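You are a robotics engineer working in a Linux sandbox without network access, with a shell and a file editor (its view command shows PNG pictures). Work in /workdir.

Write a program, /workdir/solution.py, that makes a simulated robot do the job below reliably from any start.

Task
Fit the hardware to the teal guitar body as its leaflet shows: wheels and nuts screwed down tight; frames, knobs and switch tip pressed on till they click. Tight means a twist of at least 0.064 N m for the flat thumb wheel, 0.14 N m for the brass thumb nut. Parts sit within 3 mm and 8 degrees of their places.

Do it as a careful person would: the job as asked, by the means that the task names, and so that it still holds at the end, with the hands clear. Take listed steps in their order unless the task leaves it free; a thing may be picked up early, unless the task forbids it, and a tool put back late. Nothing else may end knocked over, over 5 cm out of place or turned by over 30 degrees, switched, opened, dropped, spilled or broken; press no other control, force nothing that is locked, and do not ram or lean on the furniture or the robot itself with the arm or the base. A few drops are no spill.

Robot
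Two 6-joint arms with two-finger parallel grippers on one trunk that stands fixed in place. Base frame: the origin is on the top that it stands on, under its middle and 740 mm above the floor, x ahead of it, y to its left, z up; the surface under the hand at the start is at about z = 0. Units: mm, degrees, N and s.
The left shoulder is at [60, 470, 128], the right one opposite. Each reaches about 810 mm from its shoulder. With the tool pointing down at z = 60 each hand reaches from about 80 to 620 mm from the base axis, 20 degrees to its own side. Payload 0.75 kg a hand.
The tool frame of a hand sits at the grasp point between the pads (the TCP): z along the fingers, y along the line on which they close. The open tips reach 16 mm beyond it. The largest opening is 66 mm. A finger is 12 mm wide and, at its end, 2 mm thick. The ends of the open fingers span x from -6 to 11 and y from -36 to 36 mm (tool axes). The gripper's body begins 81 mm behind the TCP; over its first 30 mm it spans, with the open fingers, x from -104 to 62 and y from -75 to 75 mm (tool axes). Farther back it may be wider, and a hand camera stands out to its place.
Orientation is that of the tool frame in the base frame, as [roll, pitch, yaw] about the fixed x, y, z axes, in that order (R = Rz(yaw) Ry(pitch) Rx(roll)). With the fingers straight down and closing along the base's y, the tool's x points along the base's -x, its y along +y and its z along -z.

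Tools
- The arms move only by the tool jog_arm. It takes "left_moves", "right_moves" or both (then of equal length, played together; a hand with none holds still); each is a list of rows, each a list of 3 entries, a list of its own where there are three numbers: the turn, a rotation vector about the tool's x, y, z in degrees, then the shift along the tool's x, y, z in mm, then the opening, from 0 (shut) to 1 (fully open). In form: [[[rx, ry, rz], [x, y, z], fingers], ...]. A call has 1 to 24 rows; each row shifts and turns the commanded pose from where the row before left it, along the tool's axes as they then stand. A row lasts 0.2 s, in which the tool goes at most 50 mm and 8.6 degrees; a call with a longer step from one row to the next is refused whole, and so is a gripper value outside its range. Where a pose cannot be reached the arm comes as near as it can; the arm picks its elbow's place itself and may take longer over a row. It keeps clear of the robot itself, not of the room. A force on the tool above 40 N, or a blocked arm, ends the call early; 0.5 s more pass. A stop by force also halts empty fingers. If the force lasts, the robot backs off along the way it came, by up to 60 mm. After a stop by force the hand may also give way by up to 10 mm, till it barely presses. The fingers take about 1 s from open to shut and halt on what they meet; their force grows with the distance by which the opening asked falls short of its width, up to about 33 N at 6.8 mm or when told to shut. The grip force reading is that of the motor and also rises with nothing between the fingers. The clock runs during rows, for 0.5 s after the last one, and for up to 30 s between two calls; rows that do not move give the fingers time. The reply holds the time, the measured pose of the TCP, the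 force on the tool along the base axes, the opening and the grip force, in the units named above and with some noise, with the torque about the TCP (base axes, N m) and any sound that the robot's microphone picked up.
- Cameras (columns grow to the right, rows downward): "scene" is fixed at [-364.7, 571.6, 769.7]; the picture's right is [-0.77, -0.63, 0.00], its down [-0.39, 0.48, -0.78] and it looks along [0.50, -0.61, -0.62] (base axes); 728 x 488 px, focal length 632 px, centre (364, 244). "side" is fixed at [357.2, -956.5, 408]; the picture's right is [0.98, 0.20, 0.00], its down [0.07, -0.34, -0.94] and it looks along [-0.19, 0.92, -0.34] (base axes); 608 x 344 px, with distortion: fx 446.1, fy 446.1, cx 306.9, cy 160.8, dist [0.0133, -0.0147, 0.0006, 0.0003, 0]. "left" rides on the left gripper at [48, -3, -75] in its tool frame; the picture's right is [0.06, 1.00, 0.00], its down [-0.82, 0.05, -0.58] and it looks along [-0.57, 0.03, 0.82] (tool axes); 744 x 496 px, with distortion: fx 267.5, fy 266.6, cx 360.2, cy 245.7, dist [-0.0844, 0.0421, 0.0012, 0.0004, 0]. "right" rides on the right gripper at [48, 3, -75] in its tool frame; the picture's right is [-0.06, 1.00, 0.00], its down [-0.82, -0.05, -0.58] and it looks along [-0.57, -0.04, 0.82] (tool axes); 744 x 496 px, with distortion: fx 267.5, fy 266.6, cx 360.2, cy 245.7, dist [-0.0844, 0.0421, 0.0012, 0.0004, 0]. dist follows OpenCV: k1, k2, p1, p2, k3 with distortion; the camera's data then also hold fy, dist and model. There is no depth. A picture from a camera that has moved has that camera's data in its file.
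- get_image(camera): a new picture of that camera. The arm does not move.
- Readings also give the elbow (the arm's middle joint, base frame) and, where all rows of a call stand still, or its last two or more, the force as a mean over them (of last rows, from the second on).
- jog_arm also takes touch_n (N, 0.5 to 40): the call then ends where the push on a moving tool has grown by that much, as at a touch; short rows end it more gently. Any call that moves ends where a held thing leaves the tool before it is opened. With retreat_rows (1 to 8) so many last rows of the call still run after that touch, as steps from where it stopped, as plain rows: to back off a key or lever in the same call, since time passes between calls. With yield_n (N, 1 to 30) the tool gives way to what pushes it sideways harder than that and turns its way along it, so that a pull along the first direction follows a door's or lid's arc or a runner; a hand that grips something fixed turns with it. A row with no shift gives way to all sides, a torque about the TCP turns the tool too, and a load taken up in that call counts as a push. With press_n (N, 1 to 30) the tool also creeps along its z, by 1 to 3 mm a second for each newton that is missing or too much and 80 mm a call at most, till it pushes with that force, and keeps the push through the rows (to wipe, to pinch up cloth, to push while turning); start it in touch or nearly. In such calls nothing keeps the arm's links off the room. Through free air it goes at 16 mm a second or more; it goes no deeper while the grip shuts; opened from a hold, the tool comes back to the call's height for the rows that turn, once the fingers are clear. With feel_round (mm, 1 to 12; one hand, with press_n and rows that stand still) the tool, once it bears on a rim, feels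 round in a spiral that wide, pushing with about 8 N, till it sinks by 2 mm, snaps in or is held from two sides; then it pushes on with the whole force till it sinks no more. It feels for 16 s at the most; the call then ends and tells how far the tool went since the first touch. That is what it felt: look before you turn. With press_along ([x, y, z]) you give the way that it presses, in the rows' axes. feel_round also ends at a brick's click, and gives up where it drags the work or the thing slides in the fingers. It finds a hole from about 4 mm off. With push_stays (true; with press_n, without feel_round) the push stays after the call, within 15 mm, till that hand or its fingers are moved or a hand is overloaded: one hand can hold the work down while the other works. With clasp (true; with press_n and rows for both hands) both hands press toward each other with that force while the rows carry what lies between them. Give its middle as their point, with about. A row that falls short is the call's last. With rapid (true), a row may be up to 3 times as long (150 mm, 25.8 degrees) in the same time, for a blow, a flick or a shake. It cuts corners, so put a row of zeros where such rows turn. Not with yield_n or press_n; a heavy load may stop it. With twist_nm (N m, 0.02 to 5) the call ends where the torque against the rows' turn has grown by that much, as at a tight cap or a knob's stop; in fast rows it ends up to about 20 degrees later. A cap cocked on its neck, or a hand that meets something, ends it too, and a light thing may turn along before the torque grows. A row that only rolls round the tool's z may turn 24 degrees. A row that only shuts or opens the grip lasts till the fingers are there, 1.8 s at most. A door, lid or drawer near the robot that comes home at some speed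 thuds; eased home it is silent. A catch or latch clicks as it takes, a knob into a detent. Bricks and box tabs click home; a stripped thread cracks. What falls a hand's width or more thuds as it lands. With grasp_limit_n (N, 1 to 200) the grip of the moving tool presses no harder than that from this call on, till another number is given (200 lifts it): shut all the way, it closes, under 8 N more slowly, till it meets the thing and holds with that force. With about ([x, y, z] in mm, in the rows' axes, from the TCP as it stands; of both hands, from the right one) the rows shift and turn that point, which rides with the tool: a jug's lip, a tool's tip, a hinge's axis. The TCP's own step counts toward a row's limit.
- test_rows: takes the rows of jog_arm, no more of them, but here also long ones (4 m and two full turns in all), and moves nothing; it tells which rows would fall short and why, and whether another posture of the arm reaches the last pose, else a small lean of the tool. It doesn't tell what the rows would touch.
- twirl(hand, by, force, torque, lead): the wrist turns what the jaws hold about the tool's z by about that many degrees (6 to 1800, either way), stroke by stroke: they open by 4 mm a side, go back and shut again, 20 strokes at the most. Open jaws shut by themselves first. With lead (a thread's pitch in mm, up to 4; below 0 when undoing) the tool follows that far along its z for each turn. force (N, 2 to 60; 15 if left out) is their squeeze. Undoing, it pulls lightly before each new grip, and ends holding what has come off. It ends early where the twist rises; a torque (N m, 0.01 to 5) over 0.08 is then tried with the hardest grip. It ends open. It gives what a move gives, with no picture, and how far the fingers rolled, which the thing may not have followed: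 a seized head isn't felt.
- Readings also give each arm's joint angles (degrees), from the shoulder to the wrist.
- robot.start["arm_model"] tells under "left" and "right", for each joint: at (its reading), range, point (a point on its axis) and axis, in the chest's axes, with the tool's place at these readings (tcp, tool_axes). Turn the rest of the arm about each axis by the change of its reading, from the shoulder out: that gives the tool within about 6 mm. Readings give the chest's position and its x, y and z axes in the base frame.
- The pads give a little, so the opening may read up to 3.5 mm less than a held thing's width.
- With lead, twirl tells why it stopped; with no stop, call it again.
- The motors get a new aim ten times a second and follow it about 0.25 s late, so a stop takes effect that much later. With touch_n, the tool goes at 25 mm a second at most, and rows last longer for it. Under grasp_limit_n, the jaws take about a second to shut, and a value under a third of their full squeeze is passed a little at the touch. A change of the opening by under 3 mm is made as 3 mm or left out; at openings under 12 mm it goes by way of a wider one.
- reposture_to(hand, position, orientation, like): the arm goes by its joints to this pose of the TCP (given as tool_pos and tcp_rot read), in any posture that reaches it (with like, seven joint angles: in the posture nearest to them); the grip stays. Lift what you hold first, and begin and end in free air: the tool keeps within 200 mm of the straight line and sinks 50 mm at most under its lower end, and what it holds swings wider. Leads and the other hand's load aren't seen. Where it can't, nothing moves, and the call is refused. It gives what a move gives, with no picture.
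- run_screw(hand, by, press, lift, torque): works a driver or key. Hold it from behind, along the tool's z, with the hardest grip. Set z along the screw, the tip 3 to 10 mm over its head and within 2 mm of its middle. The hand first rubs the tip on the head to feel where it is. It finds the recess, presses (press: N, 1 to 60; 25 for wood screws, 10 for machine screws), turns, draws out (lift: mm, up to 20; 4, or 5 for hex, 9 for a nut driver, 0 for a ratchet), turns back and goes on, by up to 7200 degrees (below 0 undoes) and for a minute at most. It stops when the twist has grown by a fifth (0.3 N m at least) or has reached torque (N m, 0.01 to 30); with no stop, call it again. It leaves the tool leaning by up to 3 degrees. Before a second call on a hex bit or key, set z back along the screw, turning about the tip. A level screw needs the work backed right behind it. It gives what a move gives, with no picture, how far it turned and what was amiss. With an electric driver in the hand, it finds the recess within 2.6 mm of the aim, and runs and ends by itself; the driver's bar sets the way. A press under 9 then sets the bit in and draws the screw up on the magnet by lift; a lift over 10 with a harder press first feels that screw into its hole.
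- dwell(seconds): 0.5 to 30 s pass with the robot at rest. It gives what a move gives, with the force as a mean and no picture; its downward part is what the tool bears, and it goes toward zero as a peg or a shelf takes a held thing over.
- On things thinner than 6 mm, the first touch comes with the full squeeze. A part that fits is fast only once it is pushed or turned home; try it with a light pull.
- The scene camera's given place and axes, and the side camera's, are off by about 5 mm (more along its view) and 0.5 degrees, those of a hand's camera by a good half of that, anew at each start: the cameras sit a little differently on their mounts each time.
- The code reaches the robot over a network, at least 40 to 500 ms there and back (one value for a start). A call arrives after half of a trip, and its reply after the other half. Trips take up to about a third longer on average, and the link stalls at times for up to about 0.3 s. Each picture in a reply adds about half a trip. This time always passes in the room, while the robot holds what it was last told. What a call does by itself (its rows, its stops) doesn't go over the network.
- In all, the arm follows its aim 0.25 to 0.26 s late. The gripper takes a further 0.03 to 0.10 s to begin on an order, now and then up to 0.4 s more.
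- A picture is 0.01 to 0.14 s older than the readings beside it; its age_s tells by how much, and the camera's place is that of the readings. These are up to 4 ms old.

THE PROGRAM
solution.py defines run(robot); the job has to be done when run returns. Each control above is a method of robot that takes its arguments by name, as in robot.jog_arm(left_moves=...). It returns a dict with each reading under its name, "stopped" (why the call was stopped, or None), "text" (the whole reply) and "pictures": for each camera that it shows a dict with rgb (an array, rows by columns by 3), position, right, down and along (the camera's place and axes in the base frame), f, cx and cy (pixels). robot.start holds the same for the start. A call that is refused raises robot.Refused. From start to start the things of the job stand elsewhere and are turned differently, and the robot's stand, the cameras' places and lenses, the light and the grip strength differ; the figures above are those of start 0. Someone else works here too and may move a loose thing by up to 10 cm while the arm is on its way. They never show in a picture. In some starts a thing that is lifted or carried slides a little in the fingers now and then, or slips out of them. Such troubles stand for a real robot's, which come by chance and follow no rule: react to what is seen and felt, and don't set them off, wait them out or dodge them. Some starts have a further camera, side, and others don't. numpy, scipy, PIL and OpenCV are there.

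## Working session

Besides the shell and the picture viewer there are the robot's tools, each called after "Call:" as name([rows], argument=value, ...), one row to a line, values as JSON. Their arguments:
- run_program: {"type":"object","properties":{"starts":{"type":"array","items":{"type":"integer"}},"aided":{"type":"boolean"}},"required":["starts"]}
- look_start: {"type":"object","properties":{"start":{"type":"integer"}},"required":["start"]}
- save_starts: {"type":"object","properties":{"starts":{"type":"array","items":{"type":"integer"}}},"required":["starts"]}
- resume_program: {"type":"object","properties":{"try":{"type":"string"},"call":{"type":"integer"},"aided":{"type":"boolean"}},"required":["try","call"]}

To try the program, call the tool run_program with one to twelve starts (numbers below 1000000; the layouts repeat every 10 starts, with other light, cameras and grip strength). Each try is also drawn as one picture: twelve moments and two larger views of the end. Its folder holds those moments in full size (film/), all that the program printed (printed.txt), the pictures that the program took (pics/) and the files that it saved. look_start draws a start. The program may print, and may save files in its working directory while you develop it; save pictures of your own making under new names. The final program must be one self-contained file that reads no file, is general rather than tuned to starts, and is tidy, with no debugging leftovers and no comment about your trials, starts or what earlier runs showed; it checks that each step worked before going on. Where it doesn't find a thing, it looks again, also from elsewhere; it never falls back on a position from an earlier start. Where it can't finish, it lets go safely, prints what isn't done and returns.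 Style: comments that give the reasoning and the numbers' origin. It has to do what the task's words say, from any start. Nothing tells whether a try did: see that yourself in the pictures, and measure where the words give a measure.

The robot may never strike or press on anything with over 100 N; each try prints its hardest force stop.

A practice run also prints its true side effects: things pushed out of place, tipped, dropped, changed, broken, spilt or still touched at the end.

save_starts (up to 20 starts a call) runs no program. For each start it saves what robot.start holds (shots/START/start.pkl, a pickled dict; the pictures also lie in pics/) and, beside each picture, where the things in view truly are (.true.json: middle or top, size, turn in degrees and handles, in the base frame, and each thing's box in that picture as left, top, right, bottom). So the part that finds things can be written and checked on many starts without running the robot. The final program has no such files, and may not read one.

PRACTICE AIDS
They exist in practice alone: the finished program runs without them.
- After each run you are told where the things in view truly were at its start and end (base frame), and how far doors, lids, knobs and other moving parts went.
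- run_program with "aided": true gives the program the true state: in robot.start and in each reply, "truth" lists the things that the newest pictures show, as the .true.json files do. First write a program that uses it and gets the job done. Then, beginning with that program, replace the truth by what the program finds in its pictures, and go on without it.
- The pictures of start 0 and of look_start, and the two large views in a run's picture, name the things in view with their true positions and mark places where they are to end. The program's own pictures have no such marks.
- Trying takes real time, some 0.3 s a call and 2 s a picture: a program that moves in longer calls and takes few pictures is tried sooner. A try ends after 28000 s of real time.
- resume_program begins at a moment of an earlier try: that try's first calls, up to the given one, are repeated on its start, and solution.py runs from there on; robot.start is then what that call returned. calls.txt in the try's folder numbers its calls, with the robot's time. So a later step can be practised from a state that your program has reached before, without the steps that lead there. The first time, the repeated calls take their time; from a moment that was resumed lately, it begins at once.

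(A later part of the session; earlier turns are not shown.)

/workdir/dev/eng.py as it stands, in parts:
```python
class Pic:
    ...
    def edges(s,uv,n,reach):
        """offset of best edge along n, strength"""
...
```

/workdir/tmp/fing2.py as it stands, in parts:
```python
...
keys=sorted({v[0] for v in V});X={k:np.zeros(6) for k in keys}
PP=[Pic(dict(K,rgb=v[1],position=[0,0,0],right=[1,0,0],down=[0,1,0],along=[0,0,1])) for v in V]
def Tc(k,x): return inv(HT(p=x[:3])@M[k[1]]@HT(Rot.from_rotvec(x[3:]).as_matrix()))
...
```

View /workdir/tmp/a.png

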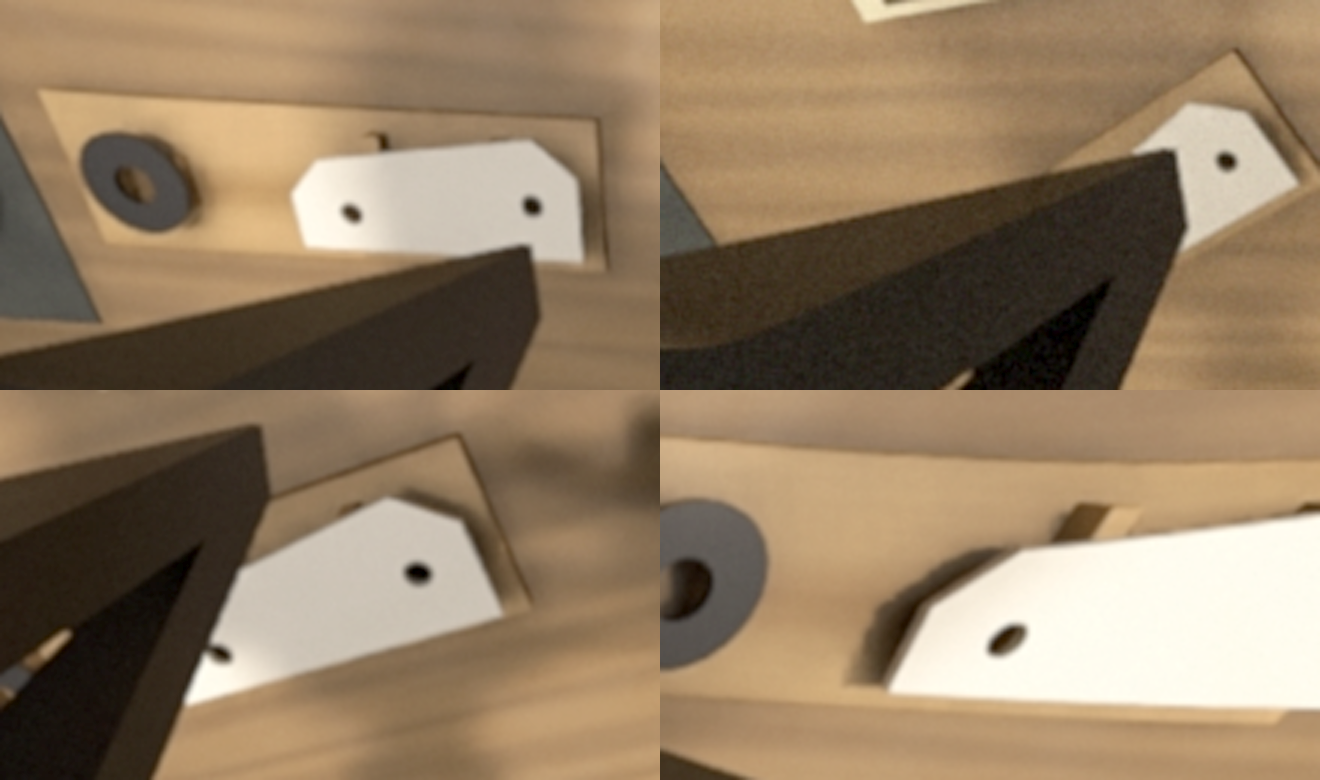

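```bash
cd /workdir; mkdir -p src; cat > src/1_base.py <<'E'
"""Fit the hardware to the guitar body, in the order of its leaflet.

Units are mm, N and radians; poses are 4x4 matrices in the base frame.
"""
from collections import namedtuple

import cv2
import numpy as np
from scipy.interpolate import CubicSpline
from scipy.spatial.transform import Rotation

DEG = np.pi / 180
inv = np.linalg.inv
norm = np.linalg.norm


# ---------------------------------------------------------------- poses

def pose(rotation=None, position=(0, 0, 0)):
    T = np.eye(4)
    if rotation is not None:
        T[:3, :3] = rotation
    T[:3, 3] = position
    return T


def shift(x=0.0, y=0.0, z=0.0):
    return pose(None, (x, y, z))


def turn(axis, angle):
    """Rotation about the x, y or z axis (0, 1, 2)."""
    i, j = (axis + 1) % 3, (axis + 2) % 3
    T = np.eye(4)
    T[i, i] = T[j, j] = np.cos(angle)
    T[j, i] = np.sin(angle)
    T[i, j] = -T[j, i]
    return T


def from_vector(v):
    """Pose from a shift and a rotation vector."""
    return pose(cv2.Rodrigues(np.array(v[3:], float))[0], v[:3])


def to_vector(T):
    return np.r_[T[:3, 3], Rotation.from_matrix(T[:3, :3]).as_rotvec()]


def apply(T, points):
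    return np.asarray(points, float) @ T[:3, :3].T + T[:3, 3]


def wrap(angle, period=2 * np.pi):
    return (angle + period / 2) % period - period / 2


def heading(T):
    return np.arctan2(T[1, 0], T[0, 0])


def lean(T):
    """Angle between a pose's z axis and straight up."""
    return np.arccos(np.clip(T[2, 2], -1, 1))


def standing(x, y, z, yaw=0.0):
    return shift(x, y, z) @ turn(2, yaw)


DOWN = turn(1, np.pi)   # fingers down, closing along y, camera on the robot's side
E
cat > src/2_shapes.py <<'E'


# ---------------------------------------------------------------- shapes

def along_edges(corners, z, step=2.0, closed=True):
    """Points on a polygon's sides, clear of its corners, and the sides' directions."""
    corners = np.array(corners, float)
    ends = np.roll(corners, -1, 0)
    points, directions = [], []
    for a, b in list(zip(corners, ends))[:None if closed else -1]:
        n = max(2, int(norm(b - a) / step))
        points.append(a + (np.arange(n)[:, None] + 1) / (n + 1) * (b - a))
        directions.append(np.tile((b - a) / norm(b - a), (n, 1)))
    points, directions = np.vstack(points), np.vstack(directions)
    return np.c_[points, np.full(len(points), z)], np.c_[directions, np.zeros(len(points))]


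def along_circle(radius, z, at=(0, 0)):
    a = np.linspace(0, 2 * np.pi, int(np.clip(4 * radius, 14, 48)), endpoint=False)
    return (np.c_[at[0] + radius * np.cos(a), at[1] + radius * np.sin(a), 0 * a + z],
            np.c_[-np.sin(a), np.cos(a), 0 * a])


def rectangle(width, length, at=(0, 0)):
    return np.array([(-1, -1), (1, -1), (1, 1), (-1, 1)]) * (width / 2, length / 2) + at


class Solid:
    """An upright convex column from z0 to z1: the base of Cylinder and Prism."""

    def rims(self, eye):
        """The rim of the end that faces the eye, and the near side of the other one."""
        points, directions = self.rim
        outward = np.c_[directions[:, 1], -directions[:, 0]]
        near = (outward * (eye[:2] - points[:, :2])).sum(1) > 0
        for z, whole, used in ((self.z1, eye[2] > self.z1, self.top),
                               (self.z0, eye[2] < self.z0, self.foot)):
            if used:
                keep = near | whole
                yield points[keep] + (0, 0, z), directions[keep]

    def contour(self, eye):
        yield from self.rims(eye)
        n = int((self.z1 - self.z0) / 1.6) - 1
        if self.sides and n > 1:
            heights = np.linspace(self.z0, self.z1, n + 2)[1:-1]
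            for x, y in self.uprights(eye):
                yield np.c_[[x] * n, [y] * n, heights], np.tile((0.0, 0.0, 1.0), (n, 1))

    def hides(self, points, eye, margin):
        """Which points have this solid, grown by margin, between them and the eye."""
        ray = eye - points
        rise = np.where(np.abs(ray[:, 2]) < 1e-6, 1e-6, ray[:, 2])
        a, b = (self.z0 - margin - points[:, 2]) / rise, (self.z1 + margin - points[:, 2]) / rise
        enter, leave = np.maximum(np.minimum(a, b), 0), np.minimum(np.maximum(a, b), 1)
        return (enter < leave) & self.crossed(points[:, :2], ray[:, :2], enter, leave, margin)


class Cylinder(Solid):
    def __init__(self, radius, z0, z1, at=(0, 0), top=True, foot=True, sides=True):
        self.radius, self.z0, self.z1, self.at = radius, z0, z1, np.array(at, float)
        self.top, self.foot, self.sides = top, foot, sides
        self.rim = along_circle(radius, 0.0, at)

    def uprights(self, eye):
        off = eye[:2] - self.at
        if norm(off) < self.radius + 0.2 * abs(eye[2] - self.z1):   # seen end on
            return []
        a = np.arctan2(off[1], off[0]) + np.array([-1, 1]) * np.arccos(self.radius / norm(off))
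        return self.at + self.radius * np.c_[np.cos(a), np.sin(a)]

    def crossed(self, start, ray, enter, leave, margin):
        start = start - self.at
        t = np.clip(-(start * ray).sum(1) / ((ray * ray).sum(1) + 1e-9), enter, leave)
        return norm(start + t[:, None] * ray, axis=1) < self.radius + margin


class Prism(Solid):
    def __init__(self, corners, z0, z1, top=True, foot=True, sides=True):
        self.corners, self.z0, self.z1 = np.array(corners, float), z0, z1
        self.top, self.foot, self.sides = top, foot, sides
        self.rim = along_edges(corners, 0.0)
        side = np.roll(self.corners, -1, 0) - self.corners
        self.normals = np.c_[side[:, 1], -side[:, 0]] / norm(side, axis=1)[:, None]

    def uprights(self, eye):
        near = (self.normals * (eye[:2] - self.corners)).sum(1) > 0
        return self.corners[near != np.roll(near, 1)]

    def crossed(self, start, ray, enter, leave, margin):
        room = (self.normals * self.corners).sum(1) + margin - start @ self.normals.T
        rate = ray @ self.normals.T
        t = room / np.where(np.abs(rate) < 1e-9, 1e-9, rate)
        enter = np.maximum(enter, np.where(rate < 0, t, -np.inf).max(1))
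        return enter < np.minimum(leave, np.where(rate >= 0, t, np.inf).min(1))


class Shape:
    """Solids, plus lines drawn on faces that look up (marks) or down (undermarks)."""

    def __init__(self, solids, marks=(), undermarks=()):
        self.solids, self.marks, self.undermarks = list(solids), list(marks), list(undermarks)

    def contour(self, eye):
        """Points on the edges that the eye can see, and the edges' directions."""
        lines = [line for solid in self.solids for line in solid.contour(eye)]
        lines += [line for line in self.marks if eye[2] > line[0][0, 2]]
        lines += [line for line in self.undermarks if eye[2] < line[0][0, 2]]
        points, directions = (np.vstack(a) for a in zip(*lines))
        seen = ~self.hides(points, eye, -0.4)
        return points[seen], directions[seen]

    def hides(self, points, eye, margin):
        return np.any([solid.hides(points, eye, margin) for solid in self.solids], axis=0)
E
cat > src/3_models.py <<'E'


# ---------------------------------------------------------------- the guitar
# All sizes were measured from hand-camera pictures.  The body's frame has its origin on the
# top face in the middle of the bridge cavity, y toward the neck and x toward the switch side.

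BODY_HEIGHT = 42.0
OUTLINE = [
    (-34.6, 185.3), (-36.2, 184.3), (-39, 177.2), (-43, 163.8), (-47, 156.2), (-54.8, 160.3),
    (-58.9, 168.2), (-63.6, 177.8), (-72.9, 189.7), (-100.9, 187.7), (-112.8, 175.1),
    (-117.9, 159.4), (-120.8, 138.4), (-117.4, 107.8), (-109.3, 86.2), (-105.9, 63),
    (-114.9, 36.9), (-129.1, 18.5), (-143.9, -7.4), (-152.2, -38.1), (-153.2, -61.2),
    (-152.1, -83.5), (-146.9, -116.1), (-131, -141.1), (-109.9, -157.2), (-83, -170.8),
    (-57.2, -169.1), (-42.7, -162.2), (-9.6, -146), (17.6, -144), (37.9, -150.5),
    (70.4, -164.4), (88.9, -170), (108.3, -165.6), (123.6, -151.7), (134.6, -139.8),
    (148.2, -112.5), (149.8, -88.4), (148.4, -63.8), (146.6, -34.9), (129.4, 16.6),
    (118.6, 32.6), (101.8, 60.8), (101.3, 89), (111.3, 110.2), (121, 130.7), (125.9, 161.9),
    (119.9, 192.9), (109.8, 214.8), (100.1, 222.8), (81.6, 224), (69.7, 214.5), (64.7, 201.1),
    (62.2, 191.3), (56.2, 177.1), (53, 174.6), (44.2, 178.4), (36.8, 185.8), (34.6, 187.9)]
NECK_POCKET = [(27.3, 186), (27.3, 127.8), (-27.3, 127.8), (-27.3, 186)]
NECK_CAVITY, BRIDGE_CAVITY = (0, 86), (0, 0)
CAVITY_DEPTH = 17.7
BRIDGE_POSTS = [(-37, -46), (37, -46)]
TAIL_STUDS = [(-41, -94), (41, -94)]
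POTS = [(-90, 10), (-110, -36), (-107, -85), (-83, -130)]   # from the neck to the tail
GUARD_PINS = [(-68, 70), (-74, 134)]
SWITCH = (90, 156)

Post = namedtuple("Post", "base_radius shoulder radius top")
BRIDGE_POST = Post(6.0, 4.5, 2.45, 23.2)
TAIL_STUD = Post(7.5, 3.6, 2.9, 24.4)
POT = Post(6.6, 2.5, 2.95, 12.2)
GUARD_PIN = Post(7.0, 7.5, 3.0, 13.3)
SWITCH_LEVER = Post(6.0, 7.5, 2.15, 18.6)


def body_outline(step):
    knots = np.r_[0, np.cumsum(norm(np.diff(OUTLINE, axis=0), axis=1))]
    curve, t = CubicSpline(knots, OUTLINE), np.arange(4, knots[-1] - 4, step)
    directions = curve(t, 1) / norm(curve(t, 1), axis=1)[:, None]
    return np.c_[curve(t), 0 * t], np.c_[directions, 0 * t]


def body_shape():
    marks = [body_outline(3.5), along_edges(NECK_POCKET, 0.0, 3.0, closed=False)]
    marks += [along_edges(rectangle(72, 40, at), 0.0, 3.0) for at in (NECK_CAVITY, BRIDGE_CAVITY)]
    solids = []
    for post, places in ((BRIDGE_POST, BRIDGE_POSTS), (TAIL_STUD, TAIL_STUDS), (POT, POTS),
                         (GUARD_PIN, GUARD_PINS), (SWITCH_LEVER, [SWITCH])):
        for at in places:
            # A base's wall mirrors the lacquer, so only its top rim makes a sure edge.
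            if post is POT:
                a = np.arange(6) * np.pi / 3
                corners = at + post.base_radius * np.c_[np.cos(a), np.sin(a)]
                solids.append(Prism(corners, 0, post.shoulder, foot=False, sides=False))
            else:
                solids.append(Cylinder(post.base_radius, 0, post.shoulder, at,
                                       foot=False, sides=False))
            solids.append(Cylinder(post.radius, post.shoulder, post.top - 0.6, at,
                                   top=False, foot=False))
    return Shape(solids, marks)


BODY = body_shape()
E
cat > src/4_vision.py <<'E'


# ---------------------------------------------------------------- pictures

# Straight edges of one finger (start and end; tool axes, y counted from the fingertip's face).
FINGER_EDGES = np.array([
    [(7.9, 0.0, 16.28), (-0.88, -0.05, 16.22)], [(-1.35, 0.08, 15.36), (-25.45, 6.71, -51.95)],
    [(8.64, 1.61, 17.22), (18.67, 25.1, -34.39)], [(9.71, 7.21, -42.16), (6.06, 3.48, -18.22)],
    [(10.55, 6.88, -42.96), (17.04, 7.93, -49.88)], [(9.11, 8.28, -54.92), (-5.6, 7.38, -55.4)],
    [(25.19, 14.99, -43.3), (25.47, 20.58, -43.11)]])
# Two rings of points that together cover a finger as its camera sees it.
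FINGER_COVER = [
    [(8, 0, 16.3), (8.5, 1.9, 16.3), (18.7, 25.1, -34.4), (25.2, 23, -43.2), (26, 30, -44),
     (30, 30, -54), (22, 34, -66), (-20, 30, -76), (-34, 9, -76), (-25.5, 6.7, -52), (-1.1, 0, 16.2)],
    [(25.2, 8, -43.2), (25.4, 26, -43.2), (22, 26, -60), (22, 8, -60)]]
EDGE_MIN = 0.025   # wood grain and shadow rims stay below this contrast per pixel


def lookup(image, uv):
    """An image's values at any array of (column, row) positions."""
    flat = np.asarray(uv, np.float32).reshape(-1, 2)
    rows = -(-len(flat) // 1024)    # remap wants a 2-D array of moderate size
    grid = np.zeros((max(rows, 1) * 1024, 2), np.float32)
    grid[:len(flat)] = flat
    values = cv2.remap(image, grid.reshape(-1, 1024, 2), None, cv2.INTER_LINEAR,
                       borderMode=cv2.BORDER_REPLICATE)
    return values.reshape(-1, *image.shape[2:])[:len(flat)].reshape(uv.shape[:-1] + image.shape[2:])


class Picture:
    """A camera picture with the pose from which it was taken."""

    def __init__(self, data, camera=None):
        self.lens = data
        u, _, v = np.linalg.svd(np.array([data["right"], data["down"], data["along"]]).T)
        self.told = pose(u @ v, data["position"])
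        self.camera = self.told if camera is None else camera
        rgb = data["rgb"].astype(np.float32)
        self.fine = cv2.GaussianBlur(rgb, (0, 0), 0.7)
        self.soft = cv2.GaussianBlur(rgb, (0, 0), 3.0)
        self.free = np.zeros(rgb.shape[:2], np.float32)
        self.free[4:-4, 4:-4] = 1
        self._field = None

    def project(self, points):
        """Pixels of points given in the camera's axes."""
        lens = self.lens
        x, y = (points[..., i] / np.maximum(points[..., 2], 1e-3) for i in (0, 1))
        k1, k2, p1, p2, k3 = lens.get("dist", np.zeros(5))
        r = np.minimum(x * x + y * y, 9.0)
        s = 1 + r * (k1 + r * (k2 + r * k3))
        u = x * s + 2 * p1 * x * y + p2 * (r + 2 * x * x)
        v = y * s + p1 * (r + 2 * y * y) + 2 * p2 * x * y
        return np.stack([lens["f"] * u + lens["cx"], lens.get("fy", lens["f"]) * v + lens["cy"]],
                        -1).clip(-5000, 5000)

    def pixels(self, points):
        return self.project(apply(inv(self.camera), points))

    def shows(self, uv):
        return lookup(self.free, uv) > 0.99

    def mask_fingers(self, mount, width):
        for ring in FINGER_COVER:
            ring = np.array(ring) + (0, width / 2, 0)
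            ring = np.vstack([np.linspace(a, b, 6) for a, b in zip(ring, np.roll(ring, -1, 0))])
            for side in (-1, 1):
                points = apply(inv(mount), ring * (1, side, 1))
                points[:, 2] = np.maximum(points[:, 2], norm(points[:, :2], axis=1) / 2.5)
                polygon = [self.project(points).round().astype(np.int32)]
                cv2.fillPoly(self.free, polygon, 0)
                cv2.polylines(self.free, polygon, True, 0, 6)

    def across(self, points, directions):
        """Pixels of edge points (camera axes), and the picture's directions across the edges."""
        uv = self.project(points)
        t = self.project(points + 0.2 * directions) - uv
        t /= norm(t, axis=1)[:, None] + 1e-9
        return uv, np.c_[t[:, 1], -t[:, 0]]

    def find_edges(self, uv, normals, reach):
        """Distance along each normal to the likeliest edge within reach, and its contrast.

        Contrast is what the fine picture's slope has over the soft one's: that keeps the
        sharp rims of things and drops the rims of shadows.  It is taken relative to the
        brightness, as black parts often lie in the hand's own shadow.
        """
        steps = np.arange(-reach - 1.5, reach + 1.51, 0.5)
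        line = uv[:, None] + steps[None, :, None] * normals[:, None]
        aside = np.c_[-normals[:, 1], normals[:, 0]][:, None]
        fine = sum(lookup(self.fine, line + k * aside) for k in (-1, 0, 1)) / 3
        soft = lookup(self.soft, line)
        slope, soft_slope = (norm(a[:, 4:] - a[:, :-4], axis=2) / 2 for a in (fine, soft))
        contrast = (slope - soft_slope) / (np.minimum(soft[:, 2:-2].mean(2), 70) + 12)
        before, here, after = slope[:, :-2], slope[:, 1:-1], slope[:, 2:]
        contrast = np.maximum(contrast[:, 1:-1], 0) * ((here >= before) & (here >= after))
        steps = steps[3:-3]
        merit = contrast / (contrast + 0.08) * np.exp(-0.5 * (steps / (0.8 * reach)) ** 2)
        best = np.arange(len(uv)), merit.argmax(1)
        peak = 0.25 * (before - after)[best] / np.minimum((before - 2 * here + after)[best], -1e-6)
        return steps[best[1]] + peak.clip(-0.5, 0.5), contrast[best]

    def edge_field(self):
        """Edge contrast with doubled direction angle, so that crossing edges cancel."""
        if self._field is None:
            terms = []
            for image in (self.fine, self.soft):
                gx, gy = (cv2.Sobel(image, -1, *d, scale=1 / 8) for d in ((1, 0), (0, 1)))
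                terms.append([cv2.transform(a, np.ones((1, 3))) for a in (gx * gx, gy * gy, gx * gy)])
            (xx, yy, xy), (soft_xx, soft_yy, _) = terms
            contrast = np.maximum(np.sqrt(xx + yy) - np.sqrt(soft_xx + soft_yy), 0)
            contrast /= np.minimum(self.soft.mean(2), 70) + 12
            weight = contrast / (contrast + 0.06) / (xx + yy + 1e-6) * self.free
            self._field = np.dstack([(xx - yy) * weight, 2 * xy * weight])
        return self._field


Fit = namedtuple("Fit", "pose support count information")


def visible_edges(picture, shape, T, others=()):
    """The shape's edge points (its own axes) that the picture can show, with their directions.

    others are (shape, pose) of things that may stand in the way.
    """
    eye = picture.camera[:3, 3]
    points, directions = shape.contour(apply(inv(T), eye))
    seen = apply(inv(picture.camera) @ T, points)
    keep = (seen[:, 2] > 15) & picture.shows(picture.project(seen))
    points, directions = points[keep], directions[keep]
    for other, place in others:
        keep = ~other.hides(apply(inv(place) @ T, points), apply(inv(place), eye), 1.2)
        points, directions = points[keep], directions[keep]
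    return points, directions


def fit(pictures, shape, start, spread, others=(), reaches=(4, 3, 2, 1.5), pivot=None, prior=None):
    """Move a shape from the pose start till its edges lie on the edges in the pictures.

    spread is the doubt (3 shifts, 3 turns) in the pose prior, in the axes of pivot.  Support
    is the share of the shape's visible edge points that found an edge within a pixel.
    """
    prior = start if prior is None else prior
    pivot = prior if pivot is None else pivot
    T, weights = start, 1 / np.asarray(spread, float) ** 2
    for reach in reaches:
        jacobians, misses, trusts = [np.zeros((0, 6))], [np.zeros(0)], [np.zeros(0)]
        for picture in pictures:
            points, directions = visible_edges(picture, shape, T, others)
            to_camera = inv(picture.camera) @ T
            seen = apply(to_camera, points)
            uv, normals = picture.across(seen, directions @ to_camera[:3, :3].T)
            miss, contrast = picture.find_edges(uv, normals, reach)
            axes = (inv(picture.camera) @ pivot)[:3, :3].T
            rate = np.stack([((picture.project(seen + 0.01 * a) - uv) * normals).sum(1)
                             for a in axes], 1) / 0.01
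            jacobians.append(np.c_[rate, np.cross(apply(inv(pivot) @ T, points), rate)])
            misses.append(miss)
            trusts.append((contrast > EDGE_MIN) * contrast / (contrast + 0.04))
        J, miss, trust = np.vstack(jacobians), np.concatenate(misses), np.concatenate(trusts)
        moved, step = to_vector(inv(pivot) @ T @ inv(prior) @ pivot), np.zeros(6)
        for _ in range(4):
            # Neighbouring points err alike, so each counts as good to 1 px only.
            w = trust / (1 + ((miss - J @ step) / (0.35 * reach)) ** 2)
            information = J.T @ (w[:, None] * J)
            step = np.linalg.solve(information + np.diag(weights), J.T @ (w * miss) - weights * moved)
        T = pivot @ from_vector(step) @ inv(pivot) @ T
    hits = (trust > 0) & (np.abs(miss - J @ step) < 1.0)
    return Fit(T, hits.sum() / max(len(hits), 1), len(hits), information)


def grid(*ranges):
    """All combinations of steps, from (half width, step) for each axis."""
    axes = [np.arange(-int(half / step), int(half / step) + 1) * step for half, step in ranges]
    return np.stack(np.meshgrid(*axes, indexing="ij"), -1).reshape(-1, len(axes))


def search(picture, shape, poses, offsets, others=(), blur=1.0, keep=3):
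    """The best distinct placements among the poses shifted by the offsets (base axes)."""
    field = cv2.GaussianBlur(picture.edge_field(), (0, 0), blur)
    found = []
    for T in poses:
        points, directions = shape.contour(apply(inv(T), picture.camera[:3, 3]))
        every = max(1, len(points) // 70)
        to_camera = inv(picture.camera) @ T
        seen = apply(to_camera, points[::every])
        _, n = picture.across(seen, directions[::every] @ to_camera[:3, :3].T)
        uv = picture.project(seen[None] + (offsets @ picture.camera[:3, :3])[:, None])
        wanted = np.c_[n[:, 0] ** 2 - n[:, 1] ** 2, 2 * n[:, 0] * n[:, 1]]
        score = (lookup(field, uv) * wanted).sum(2).mean(1)
        for _ in range(keep):
            best = score.argmax()
            found.append((score[best], shift(*offsets[best]) @ T))
            score[norm(offsets - offsets[best], axis=1) < 3] = -1
    chosen = []
    for _, T in sorted(found, key=lambda f: -f[0]):
        steps = [to_vector(inv(other) @ T) for other in chosen]
        if all(norm(s[:3]) > 2.5 or norm(s[3:]) > 8 * DEG for s in steps):
            chosen.append(T)
        if len(chosen) == keep:
            break
    return chosen


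class Fingers:
    """Both fingers' edges, as a shape in the tool's axes."""

    def __init__(self, width):
        lines = [(np.linspace(0.15, 0.85, n)[:, None] * (b - a) + a + (0, width / 2, 0),
                  np.tile((b - a) / norm(b - a), (n, 1)))
                 for (a, b), n in zip(FINGER_EDGES, (8, 24, 18, 6, 5, 6, 5))]
        self.lines = [np.vstack([a, a * (1, -1, 1)]) for a in map(np.vstack, zip(*lines))]

    def contour(self, eye):
        return self.lines


def find_mount(data, told, width):
    """The camera's true pose on its hand, from where the open fingers show in a picture."""
    picture, fingers = Picture(data, told), Fingers(width)
    spread = [2.5] * 3 + [0.25 * DEG] * 3
    fits = [fit([picture], fingers, T, spread, reaches=(6, 4, 3, 2, 1.5), prior=np.eye(4),
                pivot=shift(*told[:3, 3]))
            for T in search(picture, fingers, [np.eye(4)], grid(*[(7, 0.7)] * 3), blur=2.0)]
    best = max(fits, key=lambda f: f.support)
    return inv(best.pose) @ told, best.support


def search_body(picture):
    """Rough poses of the body: its outline has teal on the inside and none outside."""
    red, green, blue = cv2.split(picture.soft)
    teal = ((np.minimum(green, blue + 0.15 * green) - red) / (green + 15) / 0.25).clip(0, 1)
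    teal = cv2.GaussianBlur((teal - 0.4) * picture.free, (0, 0), 2)
    floor = np.c_[grid((480, 4), (480, 4)), np.full(241 * 241, BODY_HEIGHT)] + (330, 0, 0)
    seen = apply(inv(picture.camera), floor)
    plan = (lookup(teal, picture.project(seen)) * (seen[:, 2] > 30)).reshape(241, 241)
    found = []
    for yaw in np.arange(-40, 41, 2.5) * DEG:
        ring = apply(turn(2, yaw), body_outline(6.0)[0])[:, 1::-1] / 4 + 70
        inside = cv2.fillPoly(np.zeros((141, 141), np.float32), [ring.round().astype(np.int32)], 1)
        pattern = 2 * inside - cv2.dilate(inside, np.ones((13, 13)))
        score = cv2.filter2D(plan.astype(np.float32), -1, pattern, borderType=cv2.BORDER_CONSTANT)
        found.append((score.max(), standing(*floor[score.argmax()], yaw)))
    return max(found, key=lambda f: f[0])[1]
E
cat > tmp/t1.py <<'E'
import pickle,time,sys
for f in ('1_base','2_shapes','3_models','4_vision'): exec(open(f'src/{f}.py').read())
np.set_printoptions(precision=2,suppress=True,linewidth=200)
_,M=pickle.load(open('tmp/fv.pkl','rb'));_,FX=pickle.load(open('tmp/fs.pkl','rb'))
for s in range(20):
    d=pickle.load(open(f'shots/{s}/start.pkl','rb'))
    out=[]
    for h in('left','right'):
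        t=time.time();m,sup=find_mount(d['pictures'][h],M[h],66);out.append(f"{sup:.2f} {np.abs(m[:3,3]-M[h][:3,3]-FX[s,h][:3]).max():.2f}")
    pic=Picture(d['pictures']['right']);pic.camera=pic.told@inv(M[h])@m;pic.mask_fingers(m,66)
    t=time.time();B=search_body(pic);t1=time.time()
    piv=pic.camera
    f=fit([pic],BODY,B,[10,10,5,.07,.07,.07],reaches=(16,12,10,7,5,3,2,1.5),pivot=piv)
    print(s,out,B[:3,3],round(heading(B)/DEG,1),f.pose[:3,3],round(heading(f.pose)/DEG,1),round(lean(f.pose)/DEG,1),round(f.support,2),f.count,round(t1-t,2),round(time.time()-t1,2))
E
python3 tmp/t1.py
```

```text
0 ['0.95 0.11', '0.98 0.15'] [350. -52.  42.] 0.0 [342.7  -41.1   38.47] -0.8 5.3 0.41 658 0.09 0.05
1 ['1.00 0.15', '0.99 0.04'] [318. -64.  42.] 0.0 [320.48 -59.53  44.82] 0.9 4.7 0.97 452 0.1 0.04
2 ['0.91 0.09', '0.97 0.11'] [ 366. -100.   42.] 2.5 [363.65 -81.49  27.19] -2.1 4.9 0.12 494 0.09 0.05
3 ['1.00 0.02', '0.98 0.05'] [ 370. -100.   42.] 2.5 [382.73 -92.49  28.2 ] -0.8 3.0 0.13 403 0.1 0.05
4 ['1.00 0.03', '0.96 0.09'] [346. -76.  42.] -2.5 [333.46 -85.58  50.53] 0.4 3.7 0.26 274 0.1 0.04
5 ['0.99 0.07', '0.96 0.05'] [362. -60.  42.] -2.5 [357.17 -66.97  55.75] -4.1 3.1 0.21 273 0.1 0.04
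6 ['0.97 0.02', '0.99 0.09'] [330. -36.  42.] -2.5 [327.76 -33.84  52.35] -2.4 0.9 0.53 721 0.1 0.05
7 ['0.98 0.23', '0.93 0.24'] [330. -76.  42.] -2.5 [334.59 -65.38  39.71] -3.3 3.7 0.98 712 0.09 0.05
8 ['0.96 0.09', '0.99 0.12'] [350. -68.  42.] 2.5 [353.5  -56.94  42.12] -0.3 2.2 0.98 652 0.09 0.04
9 ['0.98 0.07', '0.98 0.04'] [358. -64.  42.] 0.0 [347.16 -67.9   52.93] 0.2 2.4 0.21 478 0.09 0.04
10 ['0.95 0.03', '0.99 0.18'] [ 454. -112.   42.] -27.5 [ 453.97 -123.42   53.41] -27.5 4.6 0.17 375 0.09 0.04
11 ['0.99 0.16', '0.99 0.23'] [314. -64.  42.] 0.0 [313.21 -57.84  31.43] 0.7 7.2 0.38 602 0.09 0.04
12 ['0.96 0.04', '0.99 0.14'] [346. -80.  42.] 0.0 [343.29 -70.97  35.13] 0.1 3.1 0.25 680 0.09 0.05
13 ['0.61 2.98', '0.97 0.16'] [346. -64.  42.] 0.0 [349.67 -57.47  42.56] -0.4 1.6 0.99 737 0.09 0.05
14 ['0.99 0.03', '0.97 0.17'] [342. -76.  42.] 0.0 [332.06 -84.39  54.19] 0.2 1.8 0.24 399 0.09 0.04
15 ['0.98 0.18', '0.94 0.30'] [330. -44.  42.] 2.5 [325.47 -37.    39.75] 1.6 5.4 0.38 677 0.09 0.05
16 ['1.00 0.03', '0.98 0.15'] [318. -44.  42.] -2.5 [320.66 -41.82  50.03] -1.9 5.3 0.98 776 0.09 0.05
17 ['0.98 0.26', '0.96 0.30'] [362. -84.  42.] -12.5 [372.35 -87.87  49.81] -14.0 0.7 0.08 436 0.09 0.04
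18 ['0.99 0.08', '0.96 0.09'] [354. -84.  42.] 0.0 [350.8  -85.92  43.39] 0.9 1.0 0.26 409 0.09 0.04
19 ['0.99 0.14', '0.98 0.17'] [346. -44.  42.] 2.5 [336.56 -44.56  49.3 ] 1.8 2.3 0.98 707 0.09 0.05
```

```bash
cd /workdir && ls -la . src dev tmp runs | head -120
```

```text
.:
total 48
drwxr-xr-x  9 agent agent 4096 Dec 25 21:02 .
drwxr-xr-x 22 root  root  4096 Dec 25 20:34 ..
drwxr-xr-x  2 agent agent 4096 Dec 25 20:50 dev
drwxr-xr-x  2 agent agent 4096 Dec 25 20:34 pics
drwxr-xr-x  7 agent agent 4096 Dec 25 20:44 runs
drwxr-xr-x 22 agent agent 4096 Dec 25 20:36 shots
-rw-r--r--  1 agent agent 5021 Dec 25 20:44 solution.py
drwxr-xr-x  2 agent agent 4096 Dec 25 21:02 src
drwxr-xr-x  3 agent agent 4096 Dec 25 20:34 start0
drwxr-xr-x  2 agent agent 4096 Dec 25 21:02 tmp

dev:
total 28
drwxr-xr-x 2 agent agent 4096 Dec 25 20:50 .
drwxr-xr-x 9 agent agent 4096 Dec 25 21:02 ..
-rw-r--r-- 1 agent agent  978 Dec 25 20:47 cam.py
-rw-r--r-- 1 agent agent  489 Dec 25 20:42 e1.py
-rw-r--r-- 1 agent agent 1945 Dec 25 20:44 e2.py
-rw-r--r-- 1 agent agent 2844 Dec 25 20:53 eng.py
-rw-r--r-- 1 agent agent 3076 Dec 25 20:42 kin.py

runs:
total 28
drwxr-xr-x 7 agent agent 4096 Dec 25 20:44 .
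drwxr-xr-x 9 agent agent 4096 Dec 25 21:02 ..
drwxr-xr-x 3 agent agent 4096 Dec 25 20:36 002_start1
drwxr-xr-x 4 agent agent 4096 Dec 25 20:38 003_start0
drwxr-xr-x 4 agent agent 4096 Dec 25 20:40 004_start3
drwxr-xr-x 4 agent agent 4096 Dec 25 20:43 005_start0
drwxr-xr-x 4 agent agent 4096 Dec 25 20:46 006_start0

src:
total 40
drwxr-xr-x 2 agent agent  4096 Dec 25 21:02 .
drwxr-xr-x 9 agent agent  4096 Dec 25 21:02 ..
-rw-r--r-- 1 agent agent  1646 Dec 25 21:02 1_base.py
-rw-r--r-- 1 agent agent  5347 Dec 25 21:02 2_shapes.py
-rw-r--r-- 1 agent agent  3282 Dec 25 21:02 3_models.py
-rw-r--r-- 1 agent agent 12557 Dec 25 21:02 4_vision.py

tmp:
total 60868
drwxr-xr-x 2 agent agent     4096 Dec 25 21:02 .
drwxr-xr-x 9 agent agent     4096 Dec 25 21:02 ..
-rw-r--r-- 1 agent agent   850999 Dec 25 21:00 a.png
-rw-r--r-- 1 agent agent      406 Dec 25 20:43 an1.py
-rw-r--r-- 1 agent agent      748 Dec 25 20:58 an2.py
-rw-r--r-- 1 agent agent      746 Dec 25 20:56 arm1.py
-rw-r--r-- 1 agent agent  1738414 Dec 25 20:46 b.png
-rw-r--r-- 1 agent agent     2175 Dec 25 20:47 ba0.pkl
-rw-r--r-- 1 agent agent     2532 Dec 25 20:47 ba0.py
-rw-r--r-- 1 agent agent     7429 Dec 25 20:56 ba1.pkl
-rw-r--r-- 1 agent agent     7513 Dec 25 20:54 ba1.py
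-rw-r--r-- 1 agent agent     1662 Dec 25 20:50 fing.py
-rw-r--r-- 1 agent agent     3662 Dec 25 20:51 fing2.py
-rw-r--r-- 1 agent agent     3866 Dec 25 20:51 fs.pkl
-rw-r--r-- 1 agent agent 53143832 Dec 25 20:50 fv.pkl
-rw-r--r-- 1 agent agent     1026 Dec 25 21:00 gb.py
-rw-r--r-- 1 agent agent      330 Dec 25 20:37 mont.py
-rw-r--r-- 1 agent agent      719 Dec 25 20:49 mosaic.py
-rw-r--r-- 1 agent agent  2117172 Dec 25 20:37 scenes0.png
-rw-r--r-- 1 agent agent  2200397 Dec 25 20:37 scenes1.png
-rw-r--r-- 1 agent agent  2189991 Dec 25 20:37 scenes2.png
-rw-r--r-- 1 agent agent      944 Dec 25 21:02 t1.py
-rw-r--r-- 1 agent agent      388 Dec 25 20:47 v.py
```

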